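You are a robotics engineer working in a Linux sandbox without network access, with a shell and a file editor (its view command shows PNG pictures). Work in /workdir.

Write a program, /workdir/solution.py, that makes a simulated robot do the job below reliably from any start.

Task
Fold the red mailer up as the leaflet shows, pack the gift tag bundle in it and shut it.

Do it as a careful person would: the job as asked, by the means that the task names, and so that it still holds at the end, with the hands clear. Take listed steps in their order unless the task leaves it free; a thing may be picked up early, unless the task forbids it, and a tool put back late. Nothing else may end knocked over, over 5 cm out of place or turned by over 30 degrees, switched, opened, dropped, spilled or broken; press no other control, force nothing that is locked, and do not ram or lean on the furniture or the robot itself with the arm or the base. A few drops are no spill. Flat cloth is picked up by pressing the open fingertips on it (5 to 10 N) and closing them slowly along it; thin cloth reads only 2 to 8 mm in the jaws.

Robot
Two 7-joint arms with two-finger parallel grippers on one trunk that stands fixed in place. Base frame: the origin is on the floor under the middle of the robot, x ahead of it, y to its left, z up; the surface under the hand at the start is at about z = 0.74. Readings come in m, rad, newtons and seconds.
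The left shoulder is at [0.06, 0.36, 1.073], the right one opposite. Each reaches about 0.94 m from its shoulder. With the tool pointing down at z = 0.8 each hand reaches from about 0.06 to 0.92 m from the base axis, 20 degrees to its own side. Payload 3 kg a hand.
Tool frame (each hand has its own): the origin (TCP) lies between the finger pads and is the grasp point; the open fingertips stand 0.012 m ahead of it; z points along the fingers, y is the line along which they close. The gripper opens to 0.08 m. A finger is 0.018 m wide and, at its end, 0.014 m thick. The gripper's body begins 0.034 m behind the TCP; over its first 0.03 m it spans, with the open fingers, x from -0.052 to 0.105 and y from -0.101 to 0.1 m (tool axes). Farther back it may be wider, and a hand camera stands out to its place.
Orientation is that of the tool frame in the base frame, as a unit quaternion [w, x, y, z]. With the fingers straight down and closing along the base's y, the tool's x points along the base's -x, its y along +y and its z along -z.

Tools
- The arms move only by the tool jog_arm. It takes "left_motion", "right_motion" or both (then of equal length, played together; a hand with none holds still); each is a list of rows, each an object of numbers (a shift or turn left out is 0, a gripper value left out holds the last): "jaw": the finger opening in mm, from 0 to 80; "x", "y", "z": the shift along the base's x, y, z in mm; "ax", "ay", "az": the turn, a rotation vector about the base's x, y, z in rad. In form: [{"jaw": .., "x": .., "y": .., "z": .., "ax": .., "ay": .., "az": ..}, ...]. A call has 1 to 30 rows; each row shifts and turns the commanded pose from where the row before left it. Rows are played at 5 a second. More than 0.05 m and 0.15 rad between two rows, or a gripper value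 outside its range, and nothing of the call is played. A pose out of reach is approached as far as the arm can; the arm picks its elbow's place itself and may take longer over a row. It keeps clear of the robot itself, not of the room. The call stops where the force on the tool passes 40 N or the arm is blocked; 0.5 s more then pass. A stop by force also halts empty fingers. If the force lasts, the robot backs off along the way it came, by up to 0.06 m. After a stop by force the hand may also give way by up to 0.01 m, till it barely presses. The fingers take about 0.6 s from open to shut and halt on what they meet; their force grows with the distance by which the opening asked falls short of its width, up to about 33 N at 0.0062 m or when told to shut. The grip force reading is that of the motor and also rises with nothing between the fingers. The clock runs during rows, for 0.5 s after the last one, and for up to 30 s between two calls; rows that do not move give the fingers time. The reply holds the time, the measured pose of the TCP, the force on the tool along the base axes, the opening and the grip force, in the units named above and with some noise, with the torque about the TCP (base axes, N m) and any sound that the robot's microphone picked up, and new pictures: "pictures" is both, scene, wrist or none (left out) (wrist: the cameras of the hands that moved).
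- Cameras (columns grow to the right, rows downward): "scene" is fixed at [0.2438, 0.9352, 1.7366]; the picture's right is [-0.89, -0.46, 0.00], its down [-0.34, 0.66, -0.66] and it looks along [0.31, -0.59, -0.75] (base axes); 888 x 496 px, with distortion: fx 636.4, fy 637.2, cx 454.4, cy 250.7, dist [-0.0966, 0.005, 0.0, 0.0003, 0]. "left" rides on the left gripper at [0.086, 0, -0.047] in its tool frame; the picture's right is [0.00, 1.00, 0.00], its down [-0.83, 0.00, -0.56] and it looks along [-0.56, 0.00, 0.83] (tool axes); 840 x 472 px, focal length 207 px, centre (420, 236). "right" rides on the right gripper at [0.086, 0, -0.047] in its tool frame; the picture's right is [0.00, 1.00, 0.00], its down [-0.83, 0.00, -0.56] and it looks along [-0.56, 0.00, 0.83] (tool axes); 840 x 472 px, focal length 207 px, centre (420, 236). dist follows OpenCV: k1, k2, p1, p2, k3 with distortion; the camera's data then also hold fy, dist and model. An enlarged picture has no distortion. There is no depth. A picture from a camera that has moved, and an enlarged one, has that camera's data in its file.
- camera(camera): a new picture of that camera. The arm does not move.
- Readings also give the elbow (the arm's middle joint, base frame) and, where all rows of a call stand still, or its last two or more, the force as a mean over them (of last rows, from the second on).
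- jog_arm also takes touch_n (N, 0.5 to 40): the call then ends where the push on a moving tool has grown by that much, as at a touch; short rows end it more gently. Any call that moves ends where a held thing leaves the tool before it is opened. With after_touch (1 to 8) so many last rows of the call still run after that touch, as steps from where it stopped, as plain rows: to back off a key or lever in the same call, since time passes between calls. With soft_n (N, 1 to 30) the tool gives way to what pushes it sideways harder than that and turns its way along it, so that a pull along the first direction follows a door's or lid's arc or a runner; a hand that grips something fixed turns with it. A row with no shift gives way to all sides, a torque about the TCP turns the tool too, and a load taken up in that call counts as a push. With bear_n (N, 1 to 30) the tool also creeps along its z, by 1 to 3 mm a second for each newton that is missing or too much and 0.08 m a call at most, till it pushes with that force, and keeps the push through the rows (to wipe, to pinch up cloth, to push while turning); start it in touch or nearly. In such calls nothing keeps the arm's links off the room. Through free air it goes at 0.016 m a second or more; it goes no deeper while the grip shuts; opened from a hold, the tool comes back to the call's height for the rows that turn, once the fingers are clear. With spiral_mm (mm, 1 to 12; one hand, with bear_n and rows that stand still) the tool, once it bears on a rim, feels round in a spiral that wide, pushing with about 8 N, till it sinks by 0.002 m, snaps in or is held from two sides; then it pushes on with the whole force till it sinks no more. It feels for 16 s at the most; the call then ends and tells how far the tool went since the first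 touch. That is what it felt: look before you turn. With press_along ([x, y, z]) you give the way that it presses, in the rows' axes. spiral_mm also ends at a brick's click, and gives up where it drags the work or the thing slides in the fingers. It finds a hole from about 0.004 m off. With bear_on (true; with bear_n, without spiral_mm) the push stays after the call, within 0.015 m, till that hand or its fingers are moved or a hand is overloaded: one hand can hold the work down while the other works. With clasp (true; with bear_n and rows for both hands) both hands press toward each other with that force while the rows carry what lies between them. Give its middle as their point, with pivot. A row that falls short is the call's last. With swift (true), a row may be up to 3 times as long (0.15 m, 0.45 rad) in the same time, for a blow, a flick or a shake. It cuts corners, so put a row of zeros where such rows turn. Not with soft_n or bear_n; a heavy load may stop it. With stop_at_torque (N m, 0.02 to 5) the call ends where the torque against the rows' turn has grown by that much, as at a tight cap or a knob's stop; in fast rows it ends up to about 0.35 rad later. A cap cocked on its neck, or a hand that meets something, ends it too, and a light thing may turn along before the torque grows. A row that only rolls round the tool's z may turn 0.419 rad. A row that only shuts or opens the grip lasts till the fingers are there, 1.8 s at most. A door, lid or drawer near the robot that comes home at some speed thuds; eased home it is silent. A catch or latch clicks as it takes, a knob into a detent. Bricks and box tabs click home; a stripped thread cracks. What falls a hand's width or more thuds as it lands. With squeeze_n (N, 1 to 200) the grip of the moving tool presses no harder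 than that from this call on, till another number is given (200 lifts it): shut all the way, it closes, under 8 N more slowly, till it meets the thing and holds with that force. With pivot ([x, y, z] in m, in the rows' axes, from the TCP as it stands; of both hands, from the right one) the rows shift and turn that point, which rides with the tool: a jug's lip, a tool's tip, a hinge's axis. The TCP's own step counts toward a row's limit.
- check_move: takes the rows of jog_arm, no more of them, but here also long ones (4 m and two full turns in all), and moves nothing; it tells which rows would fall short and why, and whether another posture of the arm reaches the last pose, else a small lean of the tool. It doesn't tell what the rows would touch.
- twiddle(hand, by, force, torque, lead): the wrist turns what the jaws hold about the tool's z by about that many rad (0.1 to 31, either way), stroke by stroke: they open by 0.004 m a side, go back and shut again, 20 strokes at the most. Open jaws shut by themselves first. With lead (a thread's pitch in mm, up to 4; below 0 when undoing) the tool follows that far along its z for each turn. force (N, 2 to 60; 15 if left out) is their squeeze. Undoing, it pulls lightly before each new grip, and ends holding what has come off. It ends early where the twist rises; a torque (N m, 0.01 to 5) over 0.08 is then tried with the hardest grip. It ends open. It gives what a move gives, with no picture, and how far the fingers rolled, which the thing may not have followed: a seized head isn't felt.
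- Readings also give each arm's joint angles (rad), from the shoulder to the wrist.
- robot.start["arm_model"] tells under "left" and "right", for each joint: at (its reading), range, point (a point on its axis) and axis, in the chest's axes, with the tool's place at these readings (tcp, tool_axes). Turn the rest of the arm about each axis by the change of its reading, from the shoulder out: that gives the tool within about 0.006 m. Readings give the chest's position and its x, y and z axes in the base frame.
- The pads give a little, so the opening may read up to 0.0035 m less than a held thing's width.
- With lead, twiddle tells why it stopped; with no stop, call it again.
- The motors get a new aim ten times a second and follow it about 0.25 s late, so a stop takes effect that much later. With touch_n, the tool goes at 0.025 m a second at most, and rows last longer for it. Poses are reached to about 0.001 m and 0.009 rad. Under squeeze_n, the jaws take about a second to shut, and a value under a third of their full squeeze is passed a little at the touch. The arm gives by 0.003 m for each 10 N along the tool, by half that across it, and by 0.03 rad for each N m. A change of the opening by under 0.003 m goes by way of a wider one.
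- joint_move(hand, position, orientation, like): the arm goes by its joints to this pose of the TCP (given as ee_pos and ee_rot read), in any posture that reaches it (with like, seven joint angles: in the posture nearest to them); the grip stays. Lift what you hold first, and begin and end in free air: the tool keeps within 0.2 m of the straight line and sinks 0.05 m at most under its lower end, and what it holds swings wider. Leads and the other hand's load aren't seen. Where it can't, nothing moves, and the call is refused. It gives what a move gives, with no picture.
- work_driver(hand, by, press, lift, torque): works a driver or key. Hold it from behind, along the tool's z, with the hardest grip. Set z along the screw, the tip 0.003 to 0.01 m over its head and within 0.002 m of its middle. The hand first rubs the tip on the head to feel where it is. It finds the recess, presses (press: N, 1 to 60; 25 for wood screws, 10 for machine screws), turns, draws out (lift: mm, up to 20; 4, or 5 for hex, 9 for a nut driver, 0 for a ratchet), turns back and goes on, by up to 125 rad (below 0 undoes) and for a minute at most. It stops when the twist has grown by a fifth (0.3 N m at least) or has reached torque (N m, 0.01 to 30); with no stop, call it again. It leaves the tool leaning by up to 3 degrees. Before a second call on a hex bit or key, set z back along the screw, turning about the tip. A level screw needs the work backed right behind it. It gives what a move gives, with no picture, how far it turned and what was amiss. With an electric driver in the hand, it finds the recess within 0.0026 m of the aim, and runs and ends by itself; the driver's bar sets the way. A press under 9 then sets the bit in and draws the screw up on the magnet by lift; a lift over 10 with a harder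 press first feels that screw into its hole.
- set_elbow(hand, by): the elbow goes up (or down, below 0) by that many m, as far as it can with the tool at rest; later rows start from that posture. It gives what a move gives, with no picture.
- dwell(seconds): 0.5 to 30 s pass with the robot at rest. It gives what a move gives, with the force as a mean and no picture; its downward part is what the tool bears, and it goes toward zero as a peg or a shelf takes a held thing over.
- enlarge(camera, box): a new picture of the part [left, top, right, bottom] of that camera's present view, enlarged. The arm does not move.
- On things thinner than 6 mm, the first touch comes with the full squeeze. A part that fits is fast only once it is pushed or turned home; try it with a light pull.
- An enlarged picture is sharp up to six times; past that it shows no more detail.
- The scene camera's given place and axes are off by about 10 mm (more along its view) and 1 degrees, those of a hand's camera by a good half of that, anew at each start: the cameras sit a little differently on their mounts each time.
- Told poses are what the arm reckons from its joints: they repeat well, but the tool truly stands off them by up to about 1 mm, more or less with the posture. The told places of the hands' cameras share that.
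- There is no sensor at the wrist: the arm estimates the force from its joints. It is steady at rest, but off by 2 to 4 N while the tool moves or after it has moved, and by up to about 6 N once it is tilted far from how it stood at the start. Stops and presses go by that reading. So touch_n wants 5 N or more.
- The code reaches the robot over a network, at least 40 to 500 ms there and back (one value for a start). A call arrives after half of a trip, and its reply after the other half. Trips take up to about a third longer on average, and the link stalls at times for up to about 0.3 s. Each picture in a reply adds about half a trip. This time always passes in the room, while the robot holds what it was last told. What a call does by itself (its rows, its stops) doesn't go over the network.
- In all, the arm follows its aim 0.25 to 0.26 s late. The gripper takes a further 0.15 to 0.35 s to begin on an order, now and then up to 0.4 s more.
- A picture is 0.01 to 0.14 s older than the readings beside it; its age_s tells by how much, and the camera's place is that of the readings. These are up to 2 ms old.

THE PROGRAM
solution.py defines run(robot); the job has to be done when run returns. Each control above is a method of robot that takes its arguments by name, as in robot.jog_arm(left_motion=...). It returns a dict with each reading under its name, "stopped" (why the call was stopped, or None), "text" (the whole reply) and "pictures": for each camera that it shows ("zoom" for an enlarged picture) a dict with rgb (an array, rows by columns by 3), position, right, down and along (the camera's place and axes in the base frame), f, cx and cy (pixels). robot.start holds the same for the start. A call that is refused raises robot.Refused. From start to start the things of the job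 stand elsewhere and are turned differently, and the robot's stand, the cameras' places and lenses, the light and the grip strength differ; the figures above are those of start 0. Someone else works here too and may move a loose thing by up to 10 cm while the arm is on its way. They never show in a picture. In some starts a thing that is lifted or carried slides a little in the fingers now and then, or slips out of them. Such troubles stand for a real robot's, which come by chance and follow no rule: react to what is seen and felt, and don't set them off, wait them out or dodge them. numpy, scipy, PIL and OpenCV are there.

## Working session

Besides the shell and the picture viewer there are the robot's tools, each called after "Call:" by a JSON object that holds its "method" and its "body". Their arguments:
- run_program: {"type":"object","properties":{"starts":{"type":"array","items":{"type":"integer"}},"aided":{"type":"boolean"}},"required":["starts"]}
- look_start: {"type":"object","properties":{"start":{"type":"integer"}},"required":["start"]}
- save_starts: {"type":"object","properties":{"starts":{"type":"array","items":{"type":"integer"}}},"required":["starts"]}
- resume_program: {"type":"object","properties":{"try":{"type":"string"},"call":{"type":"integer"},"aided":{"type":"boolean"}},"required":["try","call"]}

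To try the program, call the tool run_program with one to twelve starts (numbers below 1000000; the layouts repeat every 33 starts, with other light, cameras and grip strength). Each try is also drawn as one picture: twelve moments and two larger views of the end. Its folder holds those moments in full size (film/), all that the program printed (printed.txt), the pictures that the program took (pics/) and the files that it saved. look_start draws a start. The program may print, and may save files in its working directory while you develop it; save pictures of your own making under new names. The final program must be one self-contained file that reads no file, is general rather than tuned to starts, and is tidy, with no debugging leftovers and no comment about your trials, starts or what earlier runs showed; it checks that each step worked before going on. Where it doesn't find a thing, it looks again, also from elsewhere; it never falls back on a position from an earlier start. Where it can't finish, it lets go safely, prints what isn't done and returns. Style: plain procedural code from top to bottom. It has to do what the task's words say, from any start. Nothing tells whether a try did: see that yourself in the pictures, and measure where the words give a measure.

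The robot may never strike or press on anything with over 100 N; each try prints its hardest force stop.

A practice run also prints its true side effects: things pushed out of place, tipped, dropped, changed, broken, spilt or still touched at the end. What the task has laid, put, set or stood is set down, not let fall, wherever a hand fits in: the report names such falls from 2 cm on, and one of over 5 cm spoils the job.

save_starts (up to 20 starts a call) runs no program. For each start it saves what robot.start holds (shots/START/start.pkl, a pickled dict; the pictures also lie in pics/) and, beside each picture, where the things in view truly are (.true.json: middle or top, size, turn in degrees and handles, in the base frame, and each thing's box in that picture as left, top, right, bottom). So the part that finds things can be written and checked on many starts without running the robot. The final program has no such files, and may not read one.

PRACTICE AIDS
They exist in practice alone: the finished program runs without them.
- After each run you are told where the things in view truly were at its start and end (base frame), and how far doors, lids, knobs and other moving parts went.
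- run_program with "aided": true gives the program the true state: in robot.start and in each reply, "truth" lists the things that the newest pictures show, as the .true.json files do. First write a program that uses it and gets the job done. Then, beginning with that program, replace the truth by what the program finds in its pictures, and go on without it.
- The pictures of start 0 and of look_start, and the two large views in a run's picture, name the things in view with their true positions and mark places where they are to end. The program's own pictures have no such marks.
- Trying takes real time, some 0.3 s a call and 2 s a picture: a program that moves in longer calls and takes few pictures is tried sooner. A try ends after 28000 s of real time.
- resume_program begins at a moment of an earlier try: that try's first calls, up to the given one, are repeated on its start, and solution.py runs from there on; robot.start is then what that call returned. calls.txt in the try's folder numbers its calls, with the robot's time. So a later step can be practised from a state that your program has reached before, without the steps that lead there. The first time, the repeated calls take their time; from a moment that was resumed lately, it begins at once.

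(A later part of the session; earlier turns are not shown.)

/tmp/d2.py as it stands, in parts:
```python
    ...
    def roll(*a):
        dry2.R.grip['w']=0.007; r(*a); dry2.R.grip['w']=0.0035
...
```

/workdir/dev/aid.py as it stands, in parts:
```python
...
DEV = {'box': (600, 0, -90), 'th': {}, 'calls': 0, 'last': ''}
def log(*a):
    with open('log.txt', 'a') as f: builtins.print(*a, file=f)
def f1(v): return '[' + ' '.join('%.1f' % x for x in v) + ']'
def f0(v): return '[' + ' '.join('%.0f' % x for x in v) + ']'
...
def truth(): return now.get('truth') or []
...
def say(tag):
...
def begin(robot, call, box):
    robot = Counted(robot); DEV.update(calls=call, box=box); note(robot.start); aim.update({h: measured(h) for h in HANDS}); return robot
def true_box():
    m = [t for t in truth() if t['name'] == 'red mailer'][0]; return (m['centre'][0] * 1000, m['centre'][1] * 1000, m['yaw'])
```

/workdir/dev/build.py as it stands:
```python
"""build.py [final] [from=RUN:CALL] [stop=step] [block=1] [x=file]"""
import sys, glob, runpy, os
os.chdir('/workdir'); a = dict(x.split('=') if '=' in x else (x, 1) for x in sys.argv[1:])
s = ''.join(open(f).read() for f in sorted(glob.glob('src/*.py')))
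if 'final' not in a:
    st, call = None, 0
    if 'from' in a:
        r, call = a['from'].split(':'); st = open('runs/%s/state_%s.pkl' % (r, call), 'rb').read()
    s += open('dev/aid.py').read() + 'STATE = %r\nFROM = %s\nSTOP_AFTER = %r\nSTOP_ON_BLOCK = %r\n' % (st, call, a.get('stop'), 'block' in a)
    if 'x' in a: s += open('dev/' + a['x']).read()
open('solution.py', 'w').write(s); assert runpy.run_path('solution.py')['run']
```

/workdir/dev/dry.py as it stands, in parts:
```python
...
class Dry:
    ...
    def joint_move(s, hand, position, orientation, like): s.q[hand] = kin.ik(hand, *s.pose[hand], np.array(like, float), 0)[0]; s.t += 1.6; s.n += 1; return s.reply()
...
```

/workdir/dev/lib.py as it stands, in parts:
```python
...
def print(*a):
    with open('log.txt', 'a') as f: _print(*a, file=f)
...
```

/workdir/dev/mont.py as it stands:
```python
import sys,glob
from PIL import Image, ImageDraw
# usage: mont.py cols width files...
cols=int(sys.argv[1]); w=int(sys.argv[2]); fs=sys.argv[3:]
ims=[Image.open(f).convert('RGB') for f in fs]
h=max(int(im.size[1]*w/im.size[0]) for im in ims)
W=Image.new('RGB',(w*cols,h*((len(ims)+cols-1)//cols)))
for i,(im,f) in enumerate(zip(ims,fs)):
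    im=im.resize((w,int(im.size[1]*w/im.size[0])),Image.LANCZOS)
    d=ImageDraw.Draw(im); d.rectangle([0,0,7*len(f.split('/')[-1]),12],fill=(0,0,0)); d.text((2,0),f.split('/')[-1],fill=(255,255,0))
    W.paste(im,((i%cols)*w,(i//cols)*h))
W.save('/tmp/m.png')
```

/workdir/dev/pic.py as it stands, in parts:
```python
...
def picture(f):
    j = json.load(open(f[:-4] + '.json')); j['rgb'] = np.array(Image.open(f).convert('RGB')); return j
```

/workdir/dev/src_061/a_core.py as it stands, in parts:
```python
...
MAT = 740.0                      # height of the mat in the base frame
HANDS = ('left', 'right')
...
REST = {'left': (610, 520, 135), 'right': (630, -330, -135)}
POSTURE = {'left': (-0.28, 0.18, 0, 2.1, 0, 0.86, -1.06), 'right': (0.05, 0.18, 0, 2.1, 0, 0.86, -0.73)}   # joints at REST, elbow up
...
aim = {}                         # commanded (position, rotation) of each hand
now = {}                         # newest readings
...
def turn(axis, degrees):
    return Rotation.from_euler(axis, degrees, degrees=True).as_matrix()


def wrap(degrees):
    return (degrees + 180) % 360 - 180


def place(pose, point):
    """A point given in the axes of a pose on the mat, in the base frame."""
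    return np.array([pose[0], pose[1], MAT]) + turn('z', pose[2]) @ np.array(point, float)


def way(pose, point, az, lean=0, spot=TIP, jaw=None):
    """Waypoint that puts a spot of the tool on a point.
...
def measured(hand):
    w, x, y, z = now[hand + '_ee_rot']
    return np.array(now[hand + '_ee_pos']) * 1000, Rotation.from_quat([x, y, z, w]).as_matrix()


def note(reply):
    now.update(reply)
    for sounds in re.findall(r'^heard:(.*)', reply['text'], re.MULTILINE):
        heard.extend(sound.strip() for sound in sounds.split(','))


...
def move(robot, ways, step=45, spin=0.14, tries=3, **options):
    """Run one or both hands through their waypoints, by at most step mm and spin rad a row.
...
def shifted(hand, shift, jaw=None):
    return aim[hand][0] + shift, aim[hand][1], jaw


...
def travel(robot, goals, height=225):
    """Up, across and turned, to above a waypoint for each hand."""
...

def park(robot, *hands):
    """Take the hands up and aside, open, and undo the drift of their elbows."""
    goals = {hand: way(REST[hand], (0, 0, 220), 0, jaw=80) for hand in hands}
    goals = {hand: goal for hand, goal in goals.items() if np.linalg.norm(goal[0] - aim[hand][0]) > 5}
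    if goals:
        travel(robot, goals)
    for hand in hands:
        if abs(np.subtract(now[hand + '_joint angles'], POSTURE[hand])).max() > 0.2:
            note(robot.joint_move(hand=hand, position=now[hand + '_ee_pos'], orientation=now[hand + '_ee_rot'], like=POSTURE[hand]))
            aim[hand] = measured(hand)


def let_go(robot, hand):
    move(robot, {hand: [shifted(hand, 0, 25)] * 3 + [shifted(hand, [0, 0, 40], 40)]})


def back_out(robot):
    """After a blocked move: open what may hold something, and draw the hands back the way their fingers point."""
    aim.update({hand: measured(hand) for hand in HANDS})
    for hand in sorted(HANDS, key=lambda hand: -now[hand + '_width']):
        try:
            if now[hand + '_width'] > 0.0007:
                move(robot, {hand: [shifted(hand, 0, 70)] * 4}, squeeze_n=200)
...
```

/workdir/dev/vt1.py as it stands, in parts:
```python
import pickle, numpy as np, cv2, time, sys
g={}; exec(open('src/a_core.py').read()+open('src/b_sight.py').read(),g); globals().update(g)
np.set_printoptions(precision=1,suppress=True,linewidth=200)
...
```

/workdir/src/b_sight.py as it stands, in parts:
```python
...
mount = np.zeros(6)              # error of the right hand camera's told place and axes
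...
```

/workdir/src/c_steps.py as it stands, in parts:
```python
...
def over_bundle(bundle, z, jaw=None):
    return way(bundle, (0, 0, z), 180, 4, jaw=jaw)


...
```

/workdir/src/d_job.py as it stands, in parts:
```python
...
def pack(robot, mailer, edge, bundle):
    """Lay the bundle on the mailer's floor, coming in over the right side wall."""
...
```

```bash
cd /workdir; cat runs/069_start101/log.txt | cut -c1-330; ls runs/069_start101/pics; tail -9 runs/069_start101/calls.txt
```

```text
t: 609.4
left_ee_pos: [0.6099, 0.5194, 0.9721]
left_ee_rot: [0.001, 0.381, 0.925, 0.0]
left_wrist_force: [2.1, 0.5, 1.6]
left_wrist_torque: [-0.02, 0.2, -0.13]
left_width: 0.0798
left_grip_force: 0.1
left_joint angles: [-0.262, 0.187, -0.023, 2.096, 0.009, 0.857, -1.07]
left_elbow: [0.195, 0.398, 1.368]
right_ee_pos: [0.6084, -0.2217, 0.8293]
right_ee_rot: [0.038, -0.001, 0.999, -0.001]
right_wrist_force: [-1.3, -1.0, 0.3]
right_wrist_torque: [0.08, -0.2, 0.13]
right_width: 0.0487
right_grip_force: 15.7
right_joint angles: [0.314, 0.428, -0.061, 2.215, 0.01, 0.429, 0.248]
right_elbow: [0.257, -0.3008, 1.3269]
right joints allow a turn about the tool's z of: [2.443, -4.538]
chest position: [0.0003, 0.0001, 1.0731]
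chest axes: [[1.0, 0.0, -0.0003], [0.0, 1.0, 0.0], [0.0003, 0.0, 1.0]]
stops so far: 2, the hardest at 40 N
* start TRUE bundle uvz [240.5 -26.8 80.0] yaw 1 tilt 0 in tool [2.1 -0.3 9.2] w 48.7 box [638.0 18.0 -91.0]
t: 612.2
left_ee_pos: [0.6098, 0.5195, 0.9722]
left_ee_rot: [0.001, 0.381, 0.925, 0.0]
left_wrist_force: [0.8, -0.3, -0.5]
left_wrist_torque: [0.05, 0.12, -0.18]
left_width: 0.0798
left_grip_force: 0.1
left_joint angles: [-0.26, 0.188, -0.023, 2.096, 0.007, 0.857, -1.07]
left_elbow: [0.195, 0.398, 1.368]
right_ee_pos: [0.6403, 0.0179, 0.8294]
right_ee_rot: [0.032, 0.011, 0.999, 0.003]
right_wrist_force: [-0.4, 0.0, 0.2]
right_wrist_torque: [0.0, 0.06, 0.04]
right_width: 0.0358
right_grip_force: 0.5
right_joint angles: [0.606, 0.721, -0.028, 1.672, -0.021, 0.693, 0.625]
right_elbow: [0.2839, -0.208, 1.256]
right joints allow a turn about the tool's z of: [1.92, -4.712]
chest position: [0.0, 0.0001, 1.0731]
chest axes: [[1.0, 0.0001, 0.0], [-0.0001, 1.0, 0.0], [0.0, 0.0, 1.0]]
stops so far: 2, the hardest at 40 N
* over TRUE bundle uvz [4.0 -1.9 13.0] yaw 0 tilt 0 in tool [9.1 -4.5 75.9] w 35.8 box [638.0 18.0 -91.0]
  run:6 #277 t=613 R[-0.3 3.3 77.4] f[1 0 0] | bwa=86 fwa=90 l=-1 lbe=89 lfe=90 liwa=90 lowa=89 lwat=89 rbe=89 riwa=92 rowa=90 rwat=88 [0 0 1] y0 t0
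* STOPPED stopped in row 1 (right hand): the held thing left the tool; the commanded pose is now the [-0.26 0.19 -0.02 2.10 0.01 0.86 -1.07] [0.61 0.72 -0.03 1.67 -0.02 0.69 0.62]
  run:6 #278 t=615 R[0.2 2.6 24.2] f[3 -1 5] | bwa=86 fwa=90 l=-1 lbe=89 lfe=90 liwa=90 lowa=89 lwat=89 rbe=89 rfe=90 riwa=92 rowa=90 rwat=88 [-0 1 1] y0 t0
t: 615.2
left_ee_pos: [0.6097, 0.5194, 0.9723]
left_ee_rot: [0.001, 0.381, 0.925, 0.0]
left_wrist_force: [1.7, -0.4, 0.4]
left_wrist_torque: [0.01, 0.07, 0.05]
left_width: 0.0798
left_grip_force: 0.0
left_joint angles: [-0.26, 0.188, -0.023, 2.096, 0.007, 0.857, -1.07]
left_elbow: [0.195, 0.398, 1.368]
right_ee_pos: [0.6397, 0.0177, 0.7762]
right_ee_rot: [0.037, 0.01, 0.999, 0.001]
right_wrist_force: [-1.4, -3.1, 4.6]
right_wrist_torque: [0.14, 0.12, 0.07]
right_width: 0.0
right_grip_force: 0.1
right_joint angles: [0.611, 0.826, -0.031, 1.646, -0.03, 0.611, 0.635]
right_elbow: [0.297, -0.1969, 1.2269]
left joints allow a turn about the tool's z of: [2.618, -3.142]
right joints allow a turn about the tool's z of: [1.92, -4.712]
chest position: [-0.0001, 0.0001, 1.0731]
chest axes: [[1.0, 0.0, 0.0001], [0.0, 1.0, 0.0], [-0.0001, 0.0, 1.0]]
stops so far: 2, the hardest at 40 N
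* down TRUE bundle uvz [4.0 -0.9 13.0] yaw 0 tilt 0 in tool [4.3 -3.8 22.9] w 0.0 box [639.0 18.0 -91.0]
321_scene.json
321_scene.png
322_right.json
322_right.png
324_right.json
324_right.png
327_right.json
327_right.png
328_scene.json
328_scene.png
272 609.4 s jog_arm
273 609.5 s camera
274 609.8 s camera
275 612.2 s jog_arm
276 612.4 s camera
277 613.3 s jog_arm
278 615.2 s jog_arm
279 615.4 s camera
280 615.7 s camera
```

```bash
cd /workdir; ls runs/067_start101/pics | grep png | tail -22 | tr '\n' ' '; ls runs/067_start101/film; cat > /tmp/mnt.py <<'EOF'
import sys; sys.path.insert(0,'/workdir/dev')
print(open('/workdir/dev/pic.py').read())
EOF
python /tmp/mnt.py
```

```text
167_right.png 180_right.png 198_right.png 216_right.png 251_right.png 283_right.png 286_right.png 288_right.png 306_right.png 308_right.png 312_right.png 330_right.png 332_right.png 334_right.png 338_right.png 353_right.png 355_right.png 380_right.png 404_right.png 416_right.png 439_right.png 441_right.png 00_0s.png
01_39s.png
02_64s.png
03_101s.png
04_146s.png
05_209s.png
06_265s.png
07_374s.png
08_517s.png
09_676s.png
10_750s.png
11_855s.png
import glob, json, numpy as np
from PIL import Image
def pic_of(run, call, first=0):
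    d = 'runs/' + run
    cams = [int(l.split()[0]) for l in open(d + '/joints.txt') if l.split()[1] == 'camera']
    pics = [f for f in sorted(glob.glob(d + '/pics/*_right.png'))][-len(cams):]
    return pics[cams.index(call)]
def picture(f):
    j = json.load(open(f[:-4] + '.json')); j['rgb'] = np.array(Image.open(f).convert('RGB')); return j
```

```bash
cd /workdir; grep camera runs/067_start101/calls.txt | tail -22 | tr '\n' ';'; P=runs/067_start101/pics; python dev/mont.py 3 600 $P/312_right.png $P/330_right.png $P/332_right.png $P/334_right.png $P/338_right.png $P/353_right.png $P/355_right.png $P/380_right.png $P/308_right.png
```

```text
134 290.1 s camera;145 322.0 s camera;161 365.6 s camera;177 410.5 s camera;209 483.5 s camera;238 546.0 s camera;241 553.1 s camera;243 556.0 s camera;260 586.9 s camera;262 591.6 s camera;266 598.1 s camera;283 627.8 s camera;285 630.6 s camera;287 634.6 s camera;290 640.4 s camera;305 666.1 s camera;307 670.1 s camera;330 718.9 s camera;353 766.8 s camera;364 795.3 s camera;386 848.1 s camera;388 850.9 s camera;
```

View /tmp/m.png

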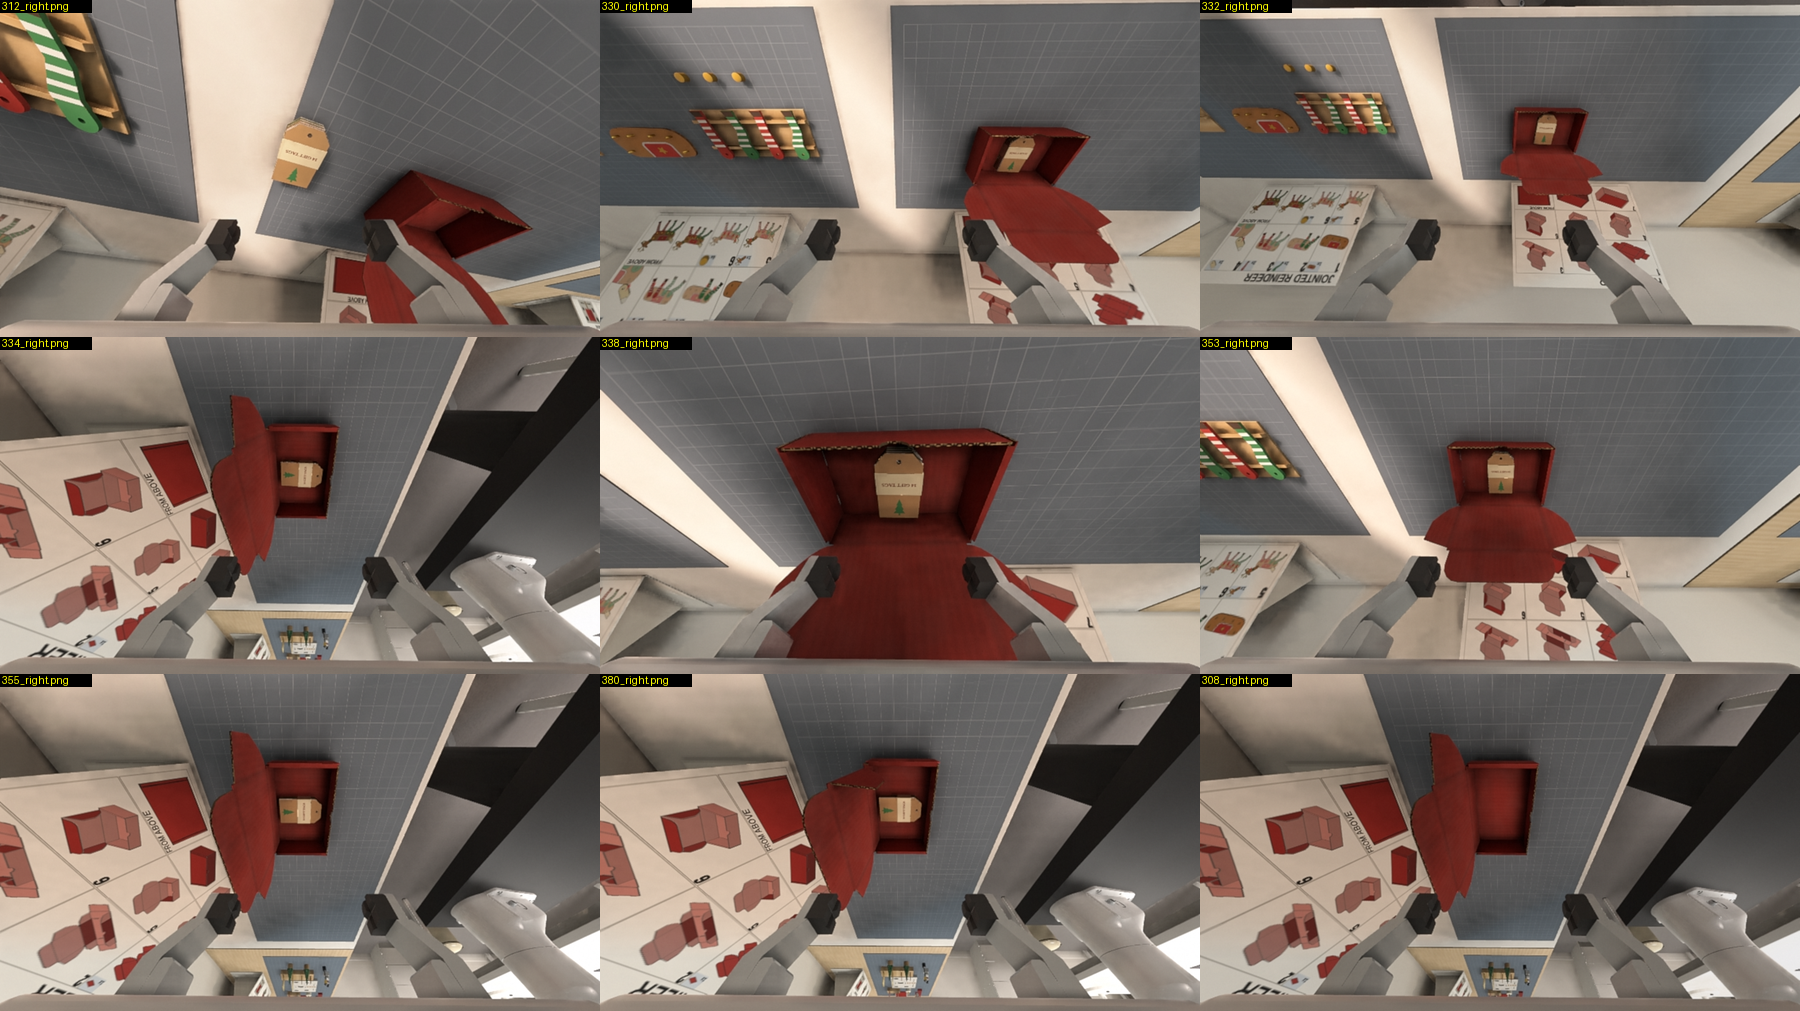

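```bash
cd /workdir; cat > dev/mount_of.py <<'EOF'
import sys, glob, runpy; sys.path.insert(0, '/workdir/dev')
from pic import picture
import numpy as np
S = {}; exec(''.join(open(f).read() for f in sorted(glob.glob('/workdir/src/*.py'))), S)
d = '/workdir/runs/' + sys.argv[1]
pics = [f for f in sorted(glob.glob(d + '/pics/*_right.png')) if not f.endswith('000_right.png')][:4]
views = [S['make_view'](picture(f)) for f in pics]
pose = S['search_mailer'](views[0], {}, np.array((660, 0)), range(-180, 180, 6))
pose, _, share = S['fit_mailer'](views, pose, {}, calibrate=True)
print(pose, share, S['find_table_edge'](views[2]), np.round(S['mount'], 3).tolist())
EOF
python dev/mount_of.py 067_start101; python dev/mount_of.py 067_start107; grep -n -A22 camera runs/067_start100/calls.txt | sed -n '/ 5[0-9][0-9]\.[0-9] s/p' | tail -40 | tr '\n' ';'
```

```text
(np.float64(529.6545386520977), np.float64(229.22669704108148), np.float64(25.153752739649036)) 0.9971671388101983 397.5131635013829 [0.012, 2.738, 2.409, 0.568, -0.437, -0.189]
(np.float64(619.3965228831488), np.float64(-20.927061714583253), np.float64(-124.11310442814018)) 0.9408060453400504 495.27494048742864 [-0.654, -5.525, 1.665, 0.578, -0.161, -1.157]
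239-239 522.1 s jog_arm;240-240 526.5 s jog_arm;241-241 528.1 s jog_arm;242-242 528.9 s jog_arm;243-243 530.4 s jog_arm;244-244 531.2 s jog_arm;245-245 532.6 s jog_arm;246-246 533.3 s jog_arm;247-247 534.9 s jog_arm;248-248 535.7 s jog_arm;249-249 537.2 s jog_arm;250-250 538.6 s jog_arm;251-251 541.0 s jog_arm;252-252 543.2 s jog_arm;253-253 545.9 s jog_arm;254-254 548.9 s jog_arm;256:256 551.4 s camera;257-257 554.7 s jog_arm;258-258 557.1 s jog_arm;259-259 560.4 s jog_arm;260-260 561.4 s jog_arm;261-261 564.5 s jog_arm;262-262 567.4 s jog_arm;263-263 571.8 s jog_arm;264-264 574.1 s jog_arm;265-265 574.9 s jog_arm;266-266 576.5 s jog_arm;267-267 577.2 s jog_arm;268-268 579.1 s jog_arm;269-269 579.9 s jog_arm;270-270 581.5 s jog_arm;271-271 582.3 s jog_arm;272-272 583.8 s jog_arm;273-273 585.2 s jog_arm;274-274 587.6 s jog_arm;275-275 589.4 s jog_arm;276-276 591.3 s jog_arm;277-277 594.3 s jog_arm;278-278 596.7 s jog_arm;279:279 596.8 s camera;
```

```bash
cd /workdir; cat > dev/x10.py <<'EOF'
def tb(tag=''):
    t = [t for t in truth() if t['name'] == 'gift tag bundle']; m = [t for t in truth() if t['name'] == 'red mailer']
    if not t: return log('* truth missing', len(t), len(m))
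    b = DEV['box']; p, R = measured('right')
    log('*', tag, 'TRUE bundle uvz', f1(turn('z', b[2]).T @ (np.array(t[0]['centre']) * 1000 - place(b, (0, 0, 0)))), 'yaw %.0f tilt %.0f' % (wrap(2 * (t[0]['yaw'] - b[2] - 90)) / 2, t[0].get('tilt', -1)), 'in tool', f1(R.T @ (np.array(t[0]['centre']) * 1000 - p)), 'w %.1f' % (1000 * now['right_width']), 'box', f1(true_box()) if m else None)
_locate = locate_bundle
def locate_bundle(*a):
    try: return _locate(*a)
    finally: tb()
def run(robot):
    box = (638, 18, -91); robot = begin(robot, 272, box); edge = DEV['edge'] = 397.5; mount[:] = 0.012, 2.738, 2.409, 0.568, -0.437, -0.189
    fixed = dict.fromkeys([(n, s) for n in ('outer', 'ridge', 'inner', 'front ear', 'back ear') for s in (1, -1)] + ['front'], 90); fixed['flap'] = 3
    mailer = dict(pose=box, folds={'back': 85, 'lid': 0, 'flap': 0, **fixed}, fixed=fixed)
    middle = (*place(box, (0, 3, 0))[:2], box[2] + 90)
    travel(robot, {'right': over_bundle(middle, 0)}, 90); log('* width', now['right_width'])
    move(robot, {'right': [shifted('right', 0, 66)] * 3}, squeeze_n=200); park(robot, 'right')
    pack(robot, mailer, edge, np.array(box)); log('* PACKED')
EOF
python dev/build.py x=x10.py
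```

```text
(no output)
```

Call:
{"method": "resume_program", "body": {"try": "067_start101", "call": 272, "aided": true}}

```text
start 101: the program ran to its end; ended at 659 s after 27 calls; force stops 0; side effects: gift tag bundle was let fall 5 cm into its place; picture: runs/070_start101/film.png
truly, at the start (base frame, m): red mailer middle [0.529, 0.229, 0.741], turned 25.0 degrees; gift tag bundle middle [0.725, 0.016, 0.751], turned -122.0 degrees; red mailer inside top [0.528, 0.232, 0.742], turned 25.0 degrees; red mailer back wall middle [0.496, 0.3, 0.741], turned to -0.0 degrees (shut 90.0, open 0.0); red mailer left back ear middle [0.4, 0.253, 0.741], turned to 0.0 degrees (shut 90.0, open 0.0); red mailer lid middle [0.463, 0.37, 0.741], turned to -0.0 degrees (shut 90.0, open 0.0); red mailer left lid wing middle [0.375, 0.331, 0.741], turned to 0.0 degrees (shut 90.0, open 0.0); red mailer left outer wall middle [0.429, 0.182, 0.741], turned to -0.0 degrees (shut 90.0, open 0.0); red mailer tuck flap middle [0.432, 0.437, 0.741], turned to 0.0 degrees (shut 90.0, open 0.0); red mailer left wall top middle [0.404, 0.17, 0.741], turned to -0.0 degrees (shut 90.0, open 0.0); red mailer right lid wing middle [0.549, 0.412, 0.741], turned to 0.0 degrees (shut 90.0, open 0.0); red mailer right back ear middle [0.593, 0.344, 0.741], turned to 0.0 degrees (shut 90.0, open 0.0); red mailer left inner wall middle [0.38, 0.159, 0.741], turned to -0.0 degrees (shut 90.0, open 0.0); red mailer front wall middle [0.562, 0.158, 0.741], turned to 0.0 degrees (shut 90.0, open 0.0); red mailer left front ear middle [0.465, 0.114, 0.741], turned to -0.0 degrees (shut 90.0, open 0.0); red mailer right outer wall middle [0.63, 0.276, 0.741], turned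 to -0.0 degrees (shut 90.0, open 0.0)
truly, at the end (base frame, m): red mailer middle [0.638, 0.018, 0.741], turned -91.0 degrees; gift tag bundle middle [0.641, 0.018, 0.753], turned 179.0 degrees; red mailer inside top [0.642, 0.018, 0.742], turned -91.0 degrees; reindeer hind leg middle [0.602, -0.439, 0.754], turned -90.0 degrees; reindeer foreleg middle [0.602, -0.497, 0.754], turned -90.0 degrees; red mailer right lid wing middle [0.7, -0.078, 0.845], turned to -1.3 degrees (shut 90.0, open 0.0); ribbed rest middle [0.602, -0.525, 0.746], turned 0.0 degrees; reindeer hind leg middle [0.602, -0.553, 0.754], turned -90.0 degrees; red mailer right wall top middle [0.637, -0.066, 0.791], turned to 88.2 degrees (shut 90.0, open 0.0); red mailer right outer wall middle [0.637, -0.068, 0.766], turned to 89.5 degrees (shut 90.0, open 0.0); red mailer right inner wall middle [0.637, -0.063, 0.767], turned to 92.3 degrees (shut 90.0, open 0.0); reindeer foreleg middle [0.602, -0.611, 0.754], turned -90.0 degrees; red mailer tuck flap middle [0.708, 0.017, 0.917], turned to 0.6 degrees (shut 90.0, open 0.0); red mailer lid middle [0.7, 0.017, 0.843], turned to -1.5 degrees (shut 90.0, open 0.0); red mailer front wall middle [0.585, 0.019, 0.766], turned to 90.2 degrees (shut 90.0, open 0.0); red mailer back wall middle [0.693, 0.018, 0.766], turned to 85.8 degrees (shut 90.0, open 0.0)
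truly, parts that move: red mailer back wall turns from 90 (shut) to 0 (open) degrees: -0 at the start, -0 to 85.8 on the way, 85.8 at the end; red mailer left back ear turns from 90 (shut) to 0 (open) degrees: 0 at the start, 0 to 89.4 on the way, 89.4 at the end; red mailer lid turns from 90 (shut) to 0 (open) degrees: -0 at the start, -1.5 to -0 on the way, -1.5 at the end; red mailer left lid wing turns from 90 (shut) to 0 (open) degrees: 0 at the start, 0 to 0 on the way, -0 at the end; red mailer left outer wall turns from 90 (shut) to 0 (open) degrees: -0 at the start, -0 to 89.4 on the way, 89.4 at the end; red mailer tuck flap turns from 90 (shut) to 0 (open) degrees: 0 at the start, 0 to 0.6 on the way, 0.6 at the end; red mailer left wall top turns from 90 (shut) to 0 (open) degrees: -0 at the start, -0 to 89.4 on the way, 89.4 at the end; red mailer right lid wing turns from 90 (shut) to 0 (open) degrees: 0 at the start, -1.3 to 0 on the way, -1.3 at the end
```

```bash
cd /workdir; cat runs/070_start101/log.txt | cut -c1-250; ls runs | tail -30; grep -l "DROPPED" runs/*/log.txt
```

```text
  travel:5 #273 t=612 R[-0.2 2.4 77.7] f[0 0 0] | bwa=86 fwa=90 l=-2 lowa=89 lwat=89 rfe=90 riwa=92 rlwi=-1 rowa=90 rwat=88 [0 0 1] y0 t0
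* STOPPED stopped in row 6 (right hand): the held thing left the tool; the commanded pose is now the [-0.26 0.19 -0.02 2.10 0.01 0.86 -1.07] [0.61 0.72 -0.03 1.67 -0.02 0.70 0.63]
* width 0.0
  run:6 #275 t=615 R[-0.0 3.6 78.0] f[1 -0 0] | bwa=86 fwa=90 l=-2 lowa=89 lwat=89 rfe=90 riwa=92 rlwi=-1 rowa=90 rwat=88 [0 0 1] y0 t0
* bundle #279 [641.4 22.3 -7.8] true [639 22 753 -7]
*  TRUE bundle uvz [-4.0 0.9 13.0] yaw -6 tilt 0 in tool [-28.0 5.6 239.8] w 80.1 box [638.0 18.0 -91.0]
* bundle #281 [640.1 22.2 -6.7] true [639 22 753 -7]
  move_bundle:7 #282 t=626 R[-4.4 1.5 34.4] f[1 -1 2] | bwa=86 fwa=90 l=-2 liwa=90 lowa=89 lwat=89 rbe=89 riwa=92 rlwi=-1 rowa=90 rwat=88 [0 0 1] y0 t0
  move_bundle:8 #283 t=628 R[-4.3 0.8 9.0] f[2 -2 1] | bwa=86 fwa=90 l=-2 liwa=90 lowa=89 lwat=89 rbe=89 riwa=92 rlwi=-1 rowa=90 rwat=88 [0 0 1] y0 t0
  move_bundle:9 #284 t=632 R[-4.2 0.8 9.0] f[2 -2 0] w48.7 | bwa=86 fwa=90 l=-2 liwa=90 lowa=89 lwat=89 rbe=89 riwa=92 rlwi=-1 rowa=90 rwat=88 [0 0 1] y0 t0
  move_bundle:17 #288 t=638 R[-0.7 2.1 22.1] f[1 1 -0] w48.7 | bwa=86 fwa=90 l=-2 liwa=90 lowa=89 lwat=89 rbe=89 riwa=92 rlwi=-1 rowa=90 rwat=88 [0 0 1] y0 t0
  set_bundle_down:4 #289 t=639 R[-0.5 2.7 10.7] f[3 -2 -1] w48.7 | bwa=86 fwa=90 l=-2 liwa=90 lowa=89 lwat=89 rbe=89 riwa=92 rlwi=-1 rowa=90 rwat=88 [0 0 1] y0 t0
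  set_bundle_down:5 #290 t=641 R[-0.5 2.8 10.9] f[2 -2 -1] | bwa=86 fwa=90 l=-2 liwa=90 lowa=89 lwat=89 rbe=89 riwa=92 rlwi=-1 rowa=90 rwat=88 [0 0 1] y0 t0
  move_bundle:20 #291 t=642 R[-0.4 2.3 109.1] f[2 -0 -2] | bwa=86 fwa=90 l=-2 liwa=90 lowa=89 lwat=89 rbe=89 riwa=92 rlwi=-1 rowa=90 rwat=88 [0 0 1] y0 t0
* bundle #296 [641.4 17.7 -2.0] true [641 18 753 -1]
*  TRUE bundle uvz [-0.1 3.0 13.0] yaw 0 tilt 0 in tool [-27.5 -0.7 240.1] w 79.8 box [638.0 18.0 -91.0]
* seen #299 t=659 [640.1 17.8 -90.4] sh0.78 err[-0.2 -2.1 -0.6] back=89 lid=-5 | bwa=86 fwa=90 l=-2 riwa=92 rlwi=-1 rowa=90 rwat=88
* PACKED
061_start57
061_start61
061_start62
061_start64
061_start66
061_start68
061_start69
061_start70
061_start81
061_start96
062_start55
063_start55
064_start55
065_start55
066_start55
067_start100
067_start101
067_start102
067_start103
067_start104
067_start105
067_start106
067_start107
067_start108
067_start109
067_start110
067_start111
068_start107
069_start101
070_start101
runs/063_start55/log.txt
runs/064_start55/log.txt
runs/065_start55/log.txt
runs/066_start55/log.txt
```

```bash
cd /workdir; cat runs/068_start107/log.txt | cut -c1-420; cat runs/068_start107/joints.txt; sed -n 84,104p runs/067_start107/calls.txt | tr '\n' ';'
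```

```text
* start [493 239 804][-1.04, 1.03, 1.25, 2.32, 1.95, -0.33, -3.33][272 564 1215] [638 19 766][0.18, 0.92, 0.4, 1.6, 0.17, 0.68, -1.71][348 -277 1202] None
{'at': [0.19181, 0.22026, 0.08273, 1.99596, -0.02356, 0.92607, 0.28501], 'range': [[-2.86234, 2.86234], [-1.72788, 1.72788], [-2.86234, 2.86234], [0.10472, 3.03687], [-2.86234, 2.86234], [-0.57596, 3.12414], [-3.64774, 2.07694]], 'point': [[0.06, 0.36, 0.0], [0.06, 0.36, 0.0], [0.1278, 0.3468, 0.3084], [0.2052, 0.3249, 0.2904], [0.5478, 0.226, 0.1256], [0.5478, 0.226, 0.1256], [0.6322, 0.2012, 0.0186]], 'axis': [[0.0
*  > left hand out of reach, approached as far as the arm can: row 7 (row 7: joint 6, 7 at its end (1 is at the shoulder); short by 0.008 m and 0.0 rad)
*  > left hand out of reach, approached as far as the arm can: row 1 (row 1: joint 6, 7 at its end (1 is at the shoulder); short by 0.018 m and 0.035 rad)
* blocked [495 245 956][-1.24, 0.89, 1.58, 2.24, 2.44, -0.57, -3.63][219 565 1272] [636 -11 966][0.09, 0.51, 0.44, 1.73, 0.22, 0.91, -1.56][275 -306 1313] None
t: 199.9
left_ee_pos: [0.4952, 0.2448, 0.9557]
left_ee_rot: [0.269, 0.525, 0.789, -0.174]
left_wrist_force: [-2.0, -0.2, -3.3]
left_wrist_torque: [-0.26, -0.21, 0.17]
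left_width: 0.0798
left_grip_force: 0.0
left_joint angles: [-1.236, 0.894, 1.585, 2.238, 2.445, -0.569, -3.632]
left_elbow: [0.219, 0.5651, 1.272]
left hand out of reach, approached as far as the arm can: row 1 (row 1: joint 6, 7 at its end (1 is at the shoulder); short by 0.018 m and 0.035 rad)
right_ee_pos: [0.6364, -0.0107, 0.9659]
right_ee_rot: [-0.107, 0.798, -0.572, -0.156]
right_wrist_force: [-2.0, -0.6, -0.2]
right_wrist_torque: [0.11, -0.13, -0.29]
right_width: 0.0795
right_grip_force: 0.0
right_joint angles: [0.089, 0.508, 0.436, 1.73, 0.218, 0.909, -1.557]
right_elbow: [0.275, -0.3061, 1.3129]
left joints allow a turn about the tool's z of: [0.0, -6.109]
right joints allow a turn about the tool's z of: [3.84, -2.618]
chest position: [-0.0, 0.0001, 1.073]
chest axes: [[1.0, 0.0, 0.0], [0.0, 1.0, 0.0], [0.0, 0.0, 1.0]]
{'left': array([610., 520., 972.]), 'right': array([ 630., -330.,  972.])}
* end [495 245 956][-1.24, 0.89, 1.58, 2.24, 2.44, -0.57, -3.63][219 565 1272] [636 -11 966][0.09, 0.51, 0.44, 1.73, 0.22, 0.91, -1.56][275 -306 1313] None
93 jog_arm travel [-1.23, 0.91, 1.58, 2.23, 2.45, -0.57, -3.65] [0.11, 0.58, 0.46, 1.63, 0.21, 0.96, -1.62]
94 jog_arm travel [-1.24, 0.89, 1.58, 2.24, 2.44, -0.57, -3.63] [0.09, 0.51, 0.44, 1.73, 0.22, 0.91, -1.56]
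84 165.7 s jog_arm;85 168.7 s jog_arm;86 175.3 s jog_arm;87 179.7 s jog_arm;88 182.9 s jog_arm;89 184.5 s jog_arm;90 191.6 s jog_arm;91 195.5 s jog_arm;92 196.5 s jog_arm;93 199.2 s jog_arm;94 200.5 s jog_arm;95 202.3 s jog_arm;96 203.3 s jog_arm;97 205.2 s jog_arm;98 206.9 s jog_arm;99 208.1 s jog_arm;100 209.4 s jog_arm;101 211.0 s jog_arm;102 212.0 s jog_arm;103 213.8 s jog_arm;104 215.4 s jog_arm;
```

```bash
cd /workdir; cat > dev/x8.py <<'EOF'
def run(robot):
    robot = begin(robot, 92, (598, 107, 25))
    def J(tag): log('*', tag, *(f0(measured(h)[0]) + str(np.round(now[h + '_joint angles'], 2).tolist()) + f0(np.array(now[h + '_elbow']) * 1000) for h in HANDS), now['stopped'])
    J('start')
    try:
        park(robot, *HANDS)
    except Blocked:
        J('blocked')
        note(robot.set_elbow(hand='left', by=0.15)); J('elbow'); log(now['text'][:100], now['text'][-400:])
        aim.update({h: measured(h) for h in HANDS})
        park(robot, *HANDS)
    J('end'); note(robot.camera(camera='scene')); say('end')
EOF
python dev/build.py x=x8.py
```

```text
(no output)
```

Call:
{"method": "resume_program", "body": {"try": "067_start107", "call": 92, "aided": true}}

```text
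start 107: the program crashed; ended at 203 s after 5 calls; force stops 0; side effects: none; picture: runs/071_start107/film.png
truly, at the start (base frame, m): red mailer middle [0.62, -0.023, 0.741], turned -125.0 degrees; gift tag bundle middle [0.721, -0.182, 0.753], turned 35.0 degrees; red mailer inside top [0.623, -0.025, 0.742], turned -125.0 degrees; red mailer left front ear middle [0.617, 0.109, 0.741], turned to -0.0 degrees (shut 90.0, open 0.0); red mailer left inner wall middle [0.714, 0.113, 0.741], turned to -0.0 degrees (shut 90.0, open 0.0); red mailer left wall top middle [0.698, 0.091, 0.741], turned to -0.0 degrees (shut 90.0, open 0.0); red mailer left outer wall middle [0.683, 0.069, 0.741], turned to -0.0 degrees (shut 90.0, open 0.0); red mailer front wall middle [0.555, 0.022, 0.741], turned to -0.0 degrees (shut 90.0, open 0.0); red mailer right inner wall middle [0.526, -0.158, 0.741], turned to -0.0 degrees (shut 90.0, open 0.0); red mailer left back ear middle [0.744, 0.021, 0.741], turned to 0.0 degrees (shut 90.0, open 0.0); red mailer right back ear middle [0.622, -0.154, 0.741], turned to 0.0 degrees (shut 90.0, open 0.0); red mailer right wall top middle [0.541, -0.136, 0.741], turned to -0.0 degrees (shut 90.0, open 0.0); red mailer right lid wing middle [0.695, -0.191, 0.741], turned to -0.0 degrees (shut 90.0, open 0.0); red mailer right outer wall middle [0.557, -0.114, 0.741], turned to 0.0 degrees (shut 90.0, open 0.0); reindeer hind leg middle [0.702, -0.539, 0.754], turned -90.0 degrees; red mailer back wall middle [0.684, -0.067, 0.741], turned to -0.0 degrees (shut 90.0, open 0.0)
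truly, at the end (base frame, m): red mailer middle [0.598, 0.107, 0.741], turned 25.0 degrees; gift tag bundle middle [0.549, -0.266, 0.751], turned 1.0 degrees; red mailer inside top [0.596, 0.11, 0.742], turned 25.0 degrees; red mailer tuck flap middle [0.558, 0.194, 0.911], turned to -0.7 degrees (shut 90.0, open 0.0); red mailer lid middle [0.567, 0.173, 0.841], turned to -12.6 degrees (shut 90.0, open 0.0); red mailer left lid wing middle [0.48, 0.133, 0.843], turned to 0.1 degrees (shut 90.0, open 0.0); red mailer right lid wing middle [0.654, 0.214, 0.843], turned to 0.2 degrees (shut 90.0, open 0.0); red mailer front wall middle [0.621, 0.058, 0.766], turned to 89.0 degrees (shut 90.0, open 0.0); red mailer back wall middle [0.575, 0.157, 0.766], turned to 85.2 degrees (shut 90.0, open 0.0); red mailer left front ear middle [0.534, 0.002, 0.764], turned to -35.1 degrees (shut 90.0, open 0.0); red mailer left back ear middle [0.477, 0.115, 0.764], turned to -8.3 degrees (shut 90.0, open 0.0); red mailer right front ear middle [0.719, 0.089, 0.764], turned to -34.9 degrees (shut 90.0, open 0.0); red mailer right back ear middle [0.67, 0.205, 0.764], turned to -8.3 degrees (shut 90.0, open 0.0); red mailer left outer wall middle [0.497, 0.06, 0.741], turned to 0.0 degrees (shut 90.0, open 0.0); red mailer left wall top middle [0.473, 0.048, 0.741], turned to 0.0 degrees (shut 90.0, open 0.0); red mailer left inner wall middle [0.448, 0.037, 0.741], turned to 0.0 degrees (shut 90.0, open 0.0)
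truly, parts that move: red mailer left front ear turns from 90 (shut) to 0 (open) degrees: -0 at the start, -35.1 to -0 on the way, -35.1 at the end; red mailer left inner wall turns from 90 (shut) to 0 (open) degrees: -0 at the start, -0 to -0 on the way, 0 at the end; red mailer left wall top turns from 90 (shut) to 0 (open) degrees: -0 at the start, -0 to -0 on the way, 0 at the end; red mailer left outer wall turns from 90 (shut) to 0 (open) degrees: -0 at the start, -0 to -0 on the way, 0 at the end; red mailer front wall turns from 90 (shut) to 0 (open) degrees: -0 at the start, -0 to 89 on the way, 89 at the end; red mailer right inner wall turns from 90 (shut) to 0 (open) degrees: -0 at the start, -0 to -0 on the way, -0 at the end; red mailer left back ear turns from 90 (shut) to 0 (open) degrees: 0 at the start, -8.3 to 0 on the way, -8.3 at the end; red mailer right back ear turns from 90 (shut) to 0 (open) degrees: 0 at the start, -8.3 to 0 on the way, -8.3 at the end
Traceback (most recent call last):
  File "solution.py", line 1099, in run
    park(robot, *HANDS)
    ~~~~^^^^^^^^^^^^^^^
  File "solution.py", line 155, in park
    travel(robot, goals)
    ~~~~~~^^^^^^^^^^^^^^
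  File "solution.py", line 146, in travel
    move(robot, {hand: swing(hand, (np.array([*goal[0][:2], max(goal[0][2], MAT + height)]), goal[1], goal[2]))
    ~~~~^^^^^^^^^^^^^^^^^^^^^^^^^^^^^^^^^^^^^^^^^^^^^^^^^^^^^^^^^^^^^^^^^^^^^^^^^^^^^^^^^^^^^^^^^^^^^^^^^^^^^^^
  File "solution.py", line 110, in move
    raise Blocked
<run_path>.Blocked

During handling of the above exception, another exception occurred:

Traceback (most recent call last):
  File "solution.py", line 1104, in run
    park(robot, *HANDS)
    ~~~~^^^^^^^^^^^^^^^
  File "solution.py", line 155, in park
    travel(robot, goals)
    ~~~~~~^^^^^^^^^^^^^^
  File "solution.py", line 146, in travel
    move(robot, {hand: swing(hand, (np.array([*goal[0][:2], max(goal[0][2], MAT + height)]), goal[1], goal[2]))
    ~~~~^^^^^^^^^^^^^^^^^^^^^^^^^^^^^^^^^^^^^^^^^^^^^^^^^^^^^^^^^^^^^^^^^^^^^^^^^^^^^^^^^^^^^^^^^^^^^^^^^^^^^^^
  File "solution.py", line 110, in move
    raise Blocked
<run_path>.Blocked
```

```bash
cd /workdir; cat runs/071_start107/log.txt | cut -c1-320; cat runs/071_start107/joints.txt
```

```text
* start [493 239 804][-1.04, 1.03, 1.25, 2.32, 1.95, -0.33, -3.33][272 564 1215] [638 19 766][0.18, 0.92, 0.4, 1.6, 0.17, 0.68, -1.71][348 -277 1202] None
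*  > left hand out of reach, approached as far as the arm can: row 7 (row 7: joint 6, 7 at its end (1 is at the shoulder); short by 0.008 m and 0.0 rad)
*  > left hand out of reach, approached as far as the arm can: row 1 (row 1: joint 6, 7 at its end (1 is at the shoulder); short by 0.018 m and 0.035 rad)
* blocked [495 245 956][-1.23, 0.9, 1.58, 2.23, 2.45, -0.57, -3.63][219 565 1271] [637 -10 966][0.09, 0.51, 0.44, 1.73, 0.22, 0.91, -1.56][275 -306 1313] None
* elbow [495 245 956][-1.23, 0.9, 1.58, 2.23, 2.45, -0.57, -3.63][219 565 1271] [637 -10 966][0.09, 0.51, 0.44, 1.73, 0.22, 0.91, -1.56][275 -306 1312] None
t: 200.8
left_ee_pos: [0.4953, 0.2448, 0.9557]
left_ee_rot: [0.268, 0.525, 0.789, -0.175]
left_wrist [0.6366, -0.0105, 0.9657]
right_ee_rot: [-0.107, 0.799, -0.571, -0.156]
right_wrist_force: [-2.3, -0.6, 0.0]
right_wrist_torque: [0.1, -0.18, -0.26]
right_width: 0.0795
right_grip_force: 0.1
right_joint angles: [0.089, 0.51, 0.436, 1.728, 0.216, 0.911, -1.559]
right_elbow: [0.2748, -0.3061, 1.312]
chest position: [-0.0, 0.0001, 1.073]
chest axes: [[1.0, 0.0, 0.0], [0.0, 1.0, 0.0], [0.0, 0.0, 1.0]]
*  > left hand out of reach, approached as far as the arm can: row 1 (row 1: joint 6, 7 at its end (1 is at the shoulder); short by 0.035 m and 0.087 rad)
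93 jog_arm travel [-1.23, 0.91, 1.58, 2.23, 2.45, -0.57, -3.65] [0.11, 0.58, 0.46, 1.63, 0.21, 0.96, -1.62]
94 jog_arm travel [-1.23, 0.9, 1.58, 2.23, 2.45, -0.57, -3.63] [0.09, 0.51, 0.44, 1.73, 0.22, 0.91, -1.56]
95 set_elbow run [-1.23, 0.9, 1.58, 2.23, 2.45, -0.57, -3.63] [0.09, 0.51, 0.44, 1.73, 0.22, 0.91, -1.56]
96 jog_arm travel [-1.25, 0.88, 1.61, 2.24, 2.45, -0.57, -3.62] [0.09, 0.51, 0.44, 1.73, 0.22, 0.91, -1.56]
97 jog_arm travel [-1.25, 0.88, 1.61, 2.24, 2.45, -0.57, -3.62] [0.07, 0.43, 0.4, 1.83, 0.22, 0.85, -1.48]
```

```bash
cd /workdir; python - <<'EOF'
import re
s = open('src/a_core.py').read()
old = s[s.index('def park(robot, *hands):'):s.index('def let_go(')]
new = '''def park(robot, *hands):
    """Take the hands up and aside, open, and undo the drift of their elbows.

    An arm that has wound a joint up to its end on the way goes on by its joints, if the hands are above the mailer.
    """
    goals = {hand: way(REST[hand], (0, 0, 220), 0, jaw=80) for hand in hands}
    away = {hand: goal for hand, goal in goals.items() if np.linalg.norm(goal[0] - aim[hand][0]) > 5}
    try:
        if away:
            travel(robot, away)
    except Blocked:
        aim.update({hand: measured(hand) for hand in away})
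        if min(aim[hand][0][2] for hand in away) < MAT + 150:
            raise
    for hand, (position, rot, _) in goals.items():
        if abs(np.subtract(now[hand + '_joint angles'], POSTURE[hand])).max() > 0.2:
            note(robot.joint_move(hand=hand, position=(position / 1000).tolist(),
                                  orientation=np.roll(Rotation.from_matrix(rot).as_quat(), 1).tolist(), like=POSTURE[hand]))
            aim[hand] = measured(hand)


'''
open('src/a_core.py', 'w').write(s.replace(old, new))
EOF
cat > dev/x8.py <<'EOF'
def run(robot):
    robot = begin(robot, 92, (598, 107, 25))
    def J(tag): log('*', tag, *(f0(measured(h)[0]) + str(np.round(now[h + '_joint angles'], 2).tolist()) + f0(np.array(now[h + '_elbow']) * 1000) for h in HANDS), now['stopped'])
    J('start')
    park(robot, *HANDS)
    J('end'); note(robot.camera(camera='scene')); say('end')
EOF
python dev/build.py x=x8.py
```

```text
(no output)
```

Call:
{"method": "resume_program", "body": {"try": "067_start107", "call": 92, "aided": true}}

```text
start 107: the program ran to its end; ended at 208 s after 5 calls; force stops 0; side effects: none; picture: runs/072_start107/film.png
truly, at the start (base frame, m): red mailer middle [0.62, -0.023, 0.741], turned -125.0 degrees; gift tag bundle middle [0.721, -0.182, 0.753], turned 35.0 degrees; red mailer inside top [0.623, -0.025, 0.742], turned -125.0 degrees; red mailer left front ear middle [0.617, 0.109, 0.741], turned to -0.0 degrees (shut 90.0, open 0.0); red mailer left inner wall middle [0.714, 0.113, 0.741], turned to -0.0 degrees (shut 90.0, open 0.0); red mailer left wall top middle [0.698, 0.091, 0.741], turned to -0.0 degrees (shut 90.0, open 0.0); red mailer left outer wall middle [0.683, 0.069, 0.741], turned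 to -0.0 degrees (shut 90.0, open 0.0); red mailer front wall middle [0.555, 0.022, 0.741], turned to -0.0 degrees (shut 90.0, open 0.0); red mailer right inner wall middle [0.526, -0.158, 0.741], turned to -0.0 degrees (shut 90.0, open 0.0); red mailer left back ear middle [0.744, 0.021, 0.741], turned to 0.0 degrees (shut 90.0, open 0.0); red mailer right back ear middle [0.622, -0.154, 0.741], turned to 0.0 degrees (shut 90.0, open 0.0); red mailer right wall top middle [0.541, -0.136, 0.741], turned to -0.0 degrees (shut 90.0, open 0.0); red mailer right lid wing middle [0.695, -0.191, 0.741], turned to -0.0 degrees (shut 90.0, open 0.0); red mailer right outer wall middle [0.557, -0.114, 0.741], turned to 0.0 degrees (shut 90.0, open 0.0); reindeer hind leg middle [0.702, -0.539, 0.754], turned -90.0 degrees; red mailer back wall middle [0.684, -0.067, 0.741], turned to -0.0 degrees (shut 90.0, open 0.0)
truly, at the end (base frame, m): red mailer middle [0.598, 0.107, 0.741], turned 25.0 degrees; gift tag bundle middle [0.549, -0.266, 0.751], turned 1.0 degrees; red mailer inside top [0.596, 0.11, 0.742], turned 25.0 degrees; reindeer hind leg middle [0.702, -0.539, 0.754], turned -90.0 degrees; red mailer right lid wing middle [0.654, 0.214, 0.843], turned to 0.2 degrees (shut 90.0, open 0.0); red mailer tuck flap middle [0.558, 0.194, 0.911], turned to -0.7 degrees (shut 90.0, open 0.0); reindeer foreleg middle [0.702, -0.597, 0.754], turned -90.0 degrees; red mailer lid middle [0.567, 0.173, 0.841], turned to -12.6 degrees (shut 90.0, open 0.0); brush tree middle [0.797, 0.775, 0.78], turned -90.0 degrees; ribbed rest middle [0.702, -0.625, 0.746], turned 0.0 degrees; red mailer right back ear middle [0.67, 0.205, 0.764], turned to -8.3 degrees (shut 90.0, open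 0.0); reindeer hind leg middle [0.702, -0.653, 0.754], turned -90.0 degrees; red mailer left front ear middle [0.534, 0.002, 0.764], turned to -35.1 degrees (shut 90.0, open 0.0); red mailer back wall middle [0.575, 0.157, 0.766], turned to 85.2 degrees (shut 90.0, open 0.0); red mailer left lid wing middle [0.48, 0.133, 0.843], turned to 0.1 degrees (shut 90.0, open 0.0); red mailer right inner wall middle [0.748, 0.176, 0.741], turned to 0.0 degrees (shut 90.0, open 0.0)
truly, parts that move: red mailer left front ear turns from 90 (shut) to 0 (open) degrees: -0 at the start, -35.1 to -0 on the way, -35.1 at the end; red mailer left inner wall turns from 90 (shut) to 0 (open) degrees: -0 at the start, -0 to -0 on the way, 0 at the end; red mailer left wall top turns from 90 (shut) to 0 (open) degrees: -0 at the start, -0 to -0 on the way, 0 at the end; red mailer left outer wall turns from 90 (shut) to 0 (open) degrees: -0 at the start, -0 to -0 on the way, 0 at the end; red mailer front wall turns from 90 (shut) to 0 (open) degrees: -0 at the start, -0 to 89 on the way, 89 at the end; red mailer right inner wall turns from 90 (shut) to 0 (open) degrees: -0 at the start, -0 to -0 on the way, 0 at the end; red mailer left back ear turns from 90 (shut) to 0 (open) degrees: 0 at the start, -8.3 to 0 on the way, -8.3 at the end; red mailer right back ear turns from 90 (shut) to 0 (open) degrees: 0 at the start, -8.3 to 0 on the way, -8.3 at the end
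```

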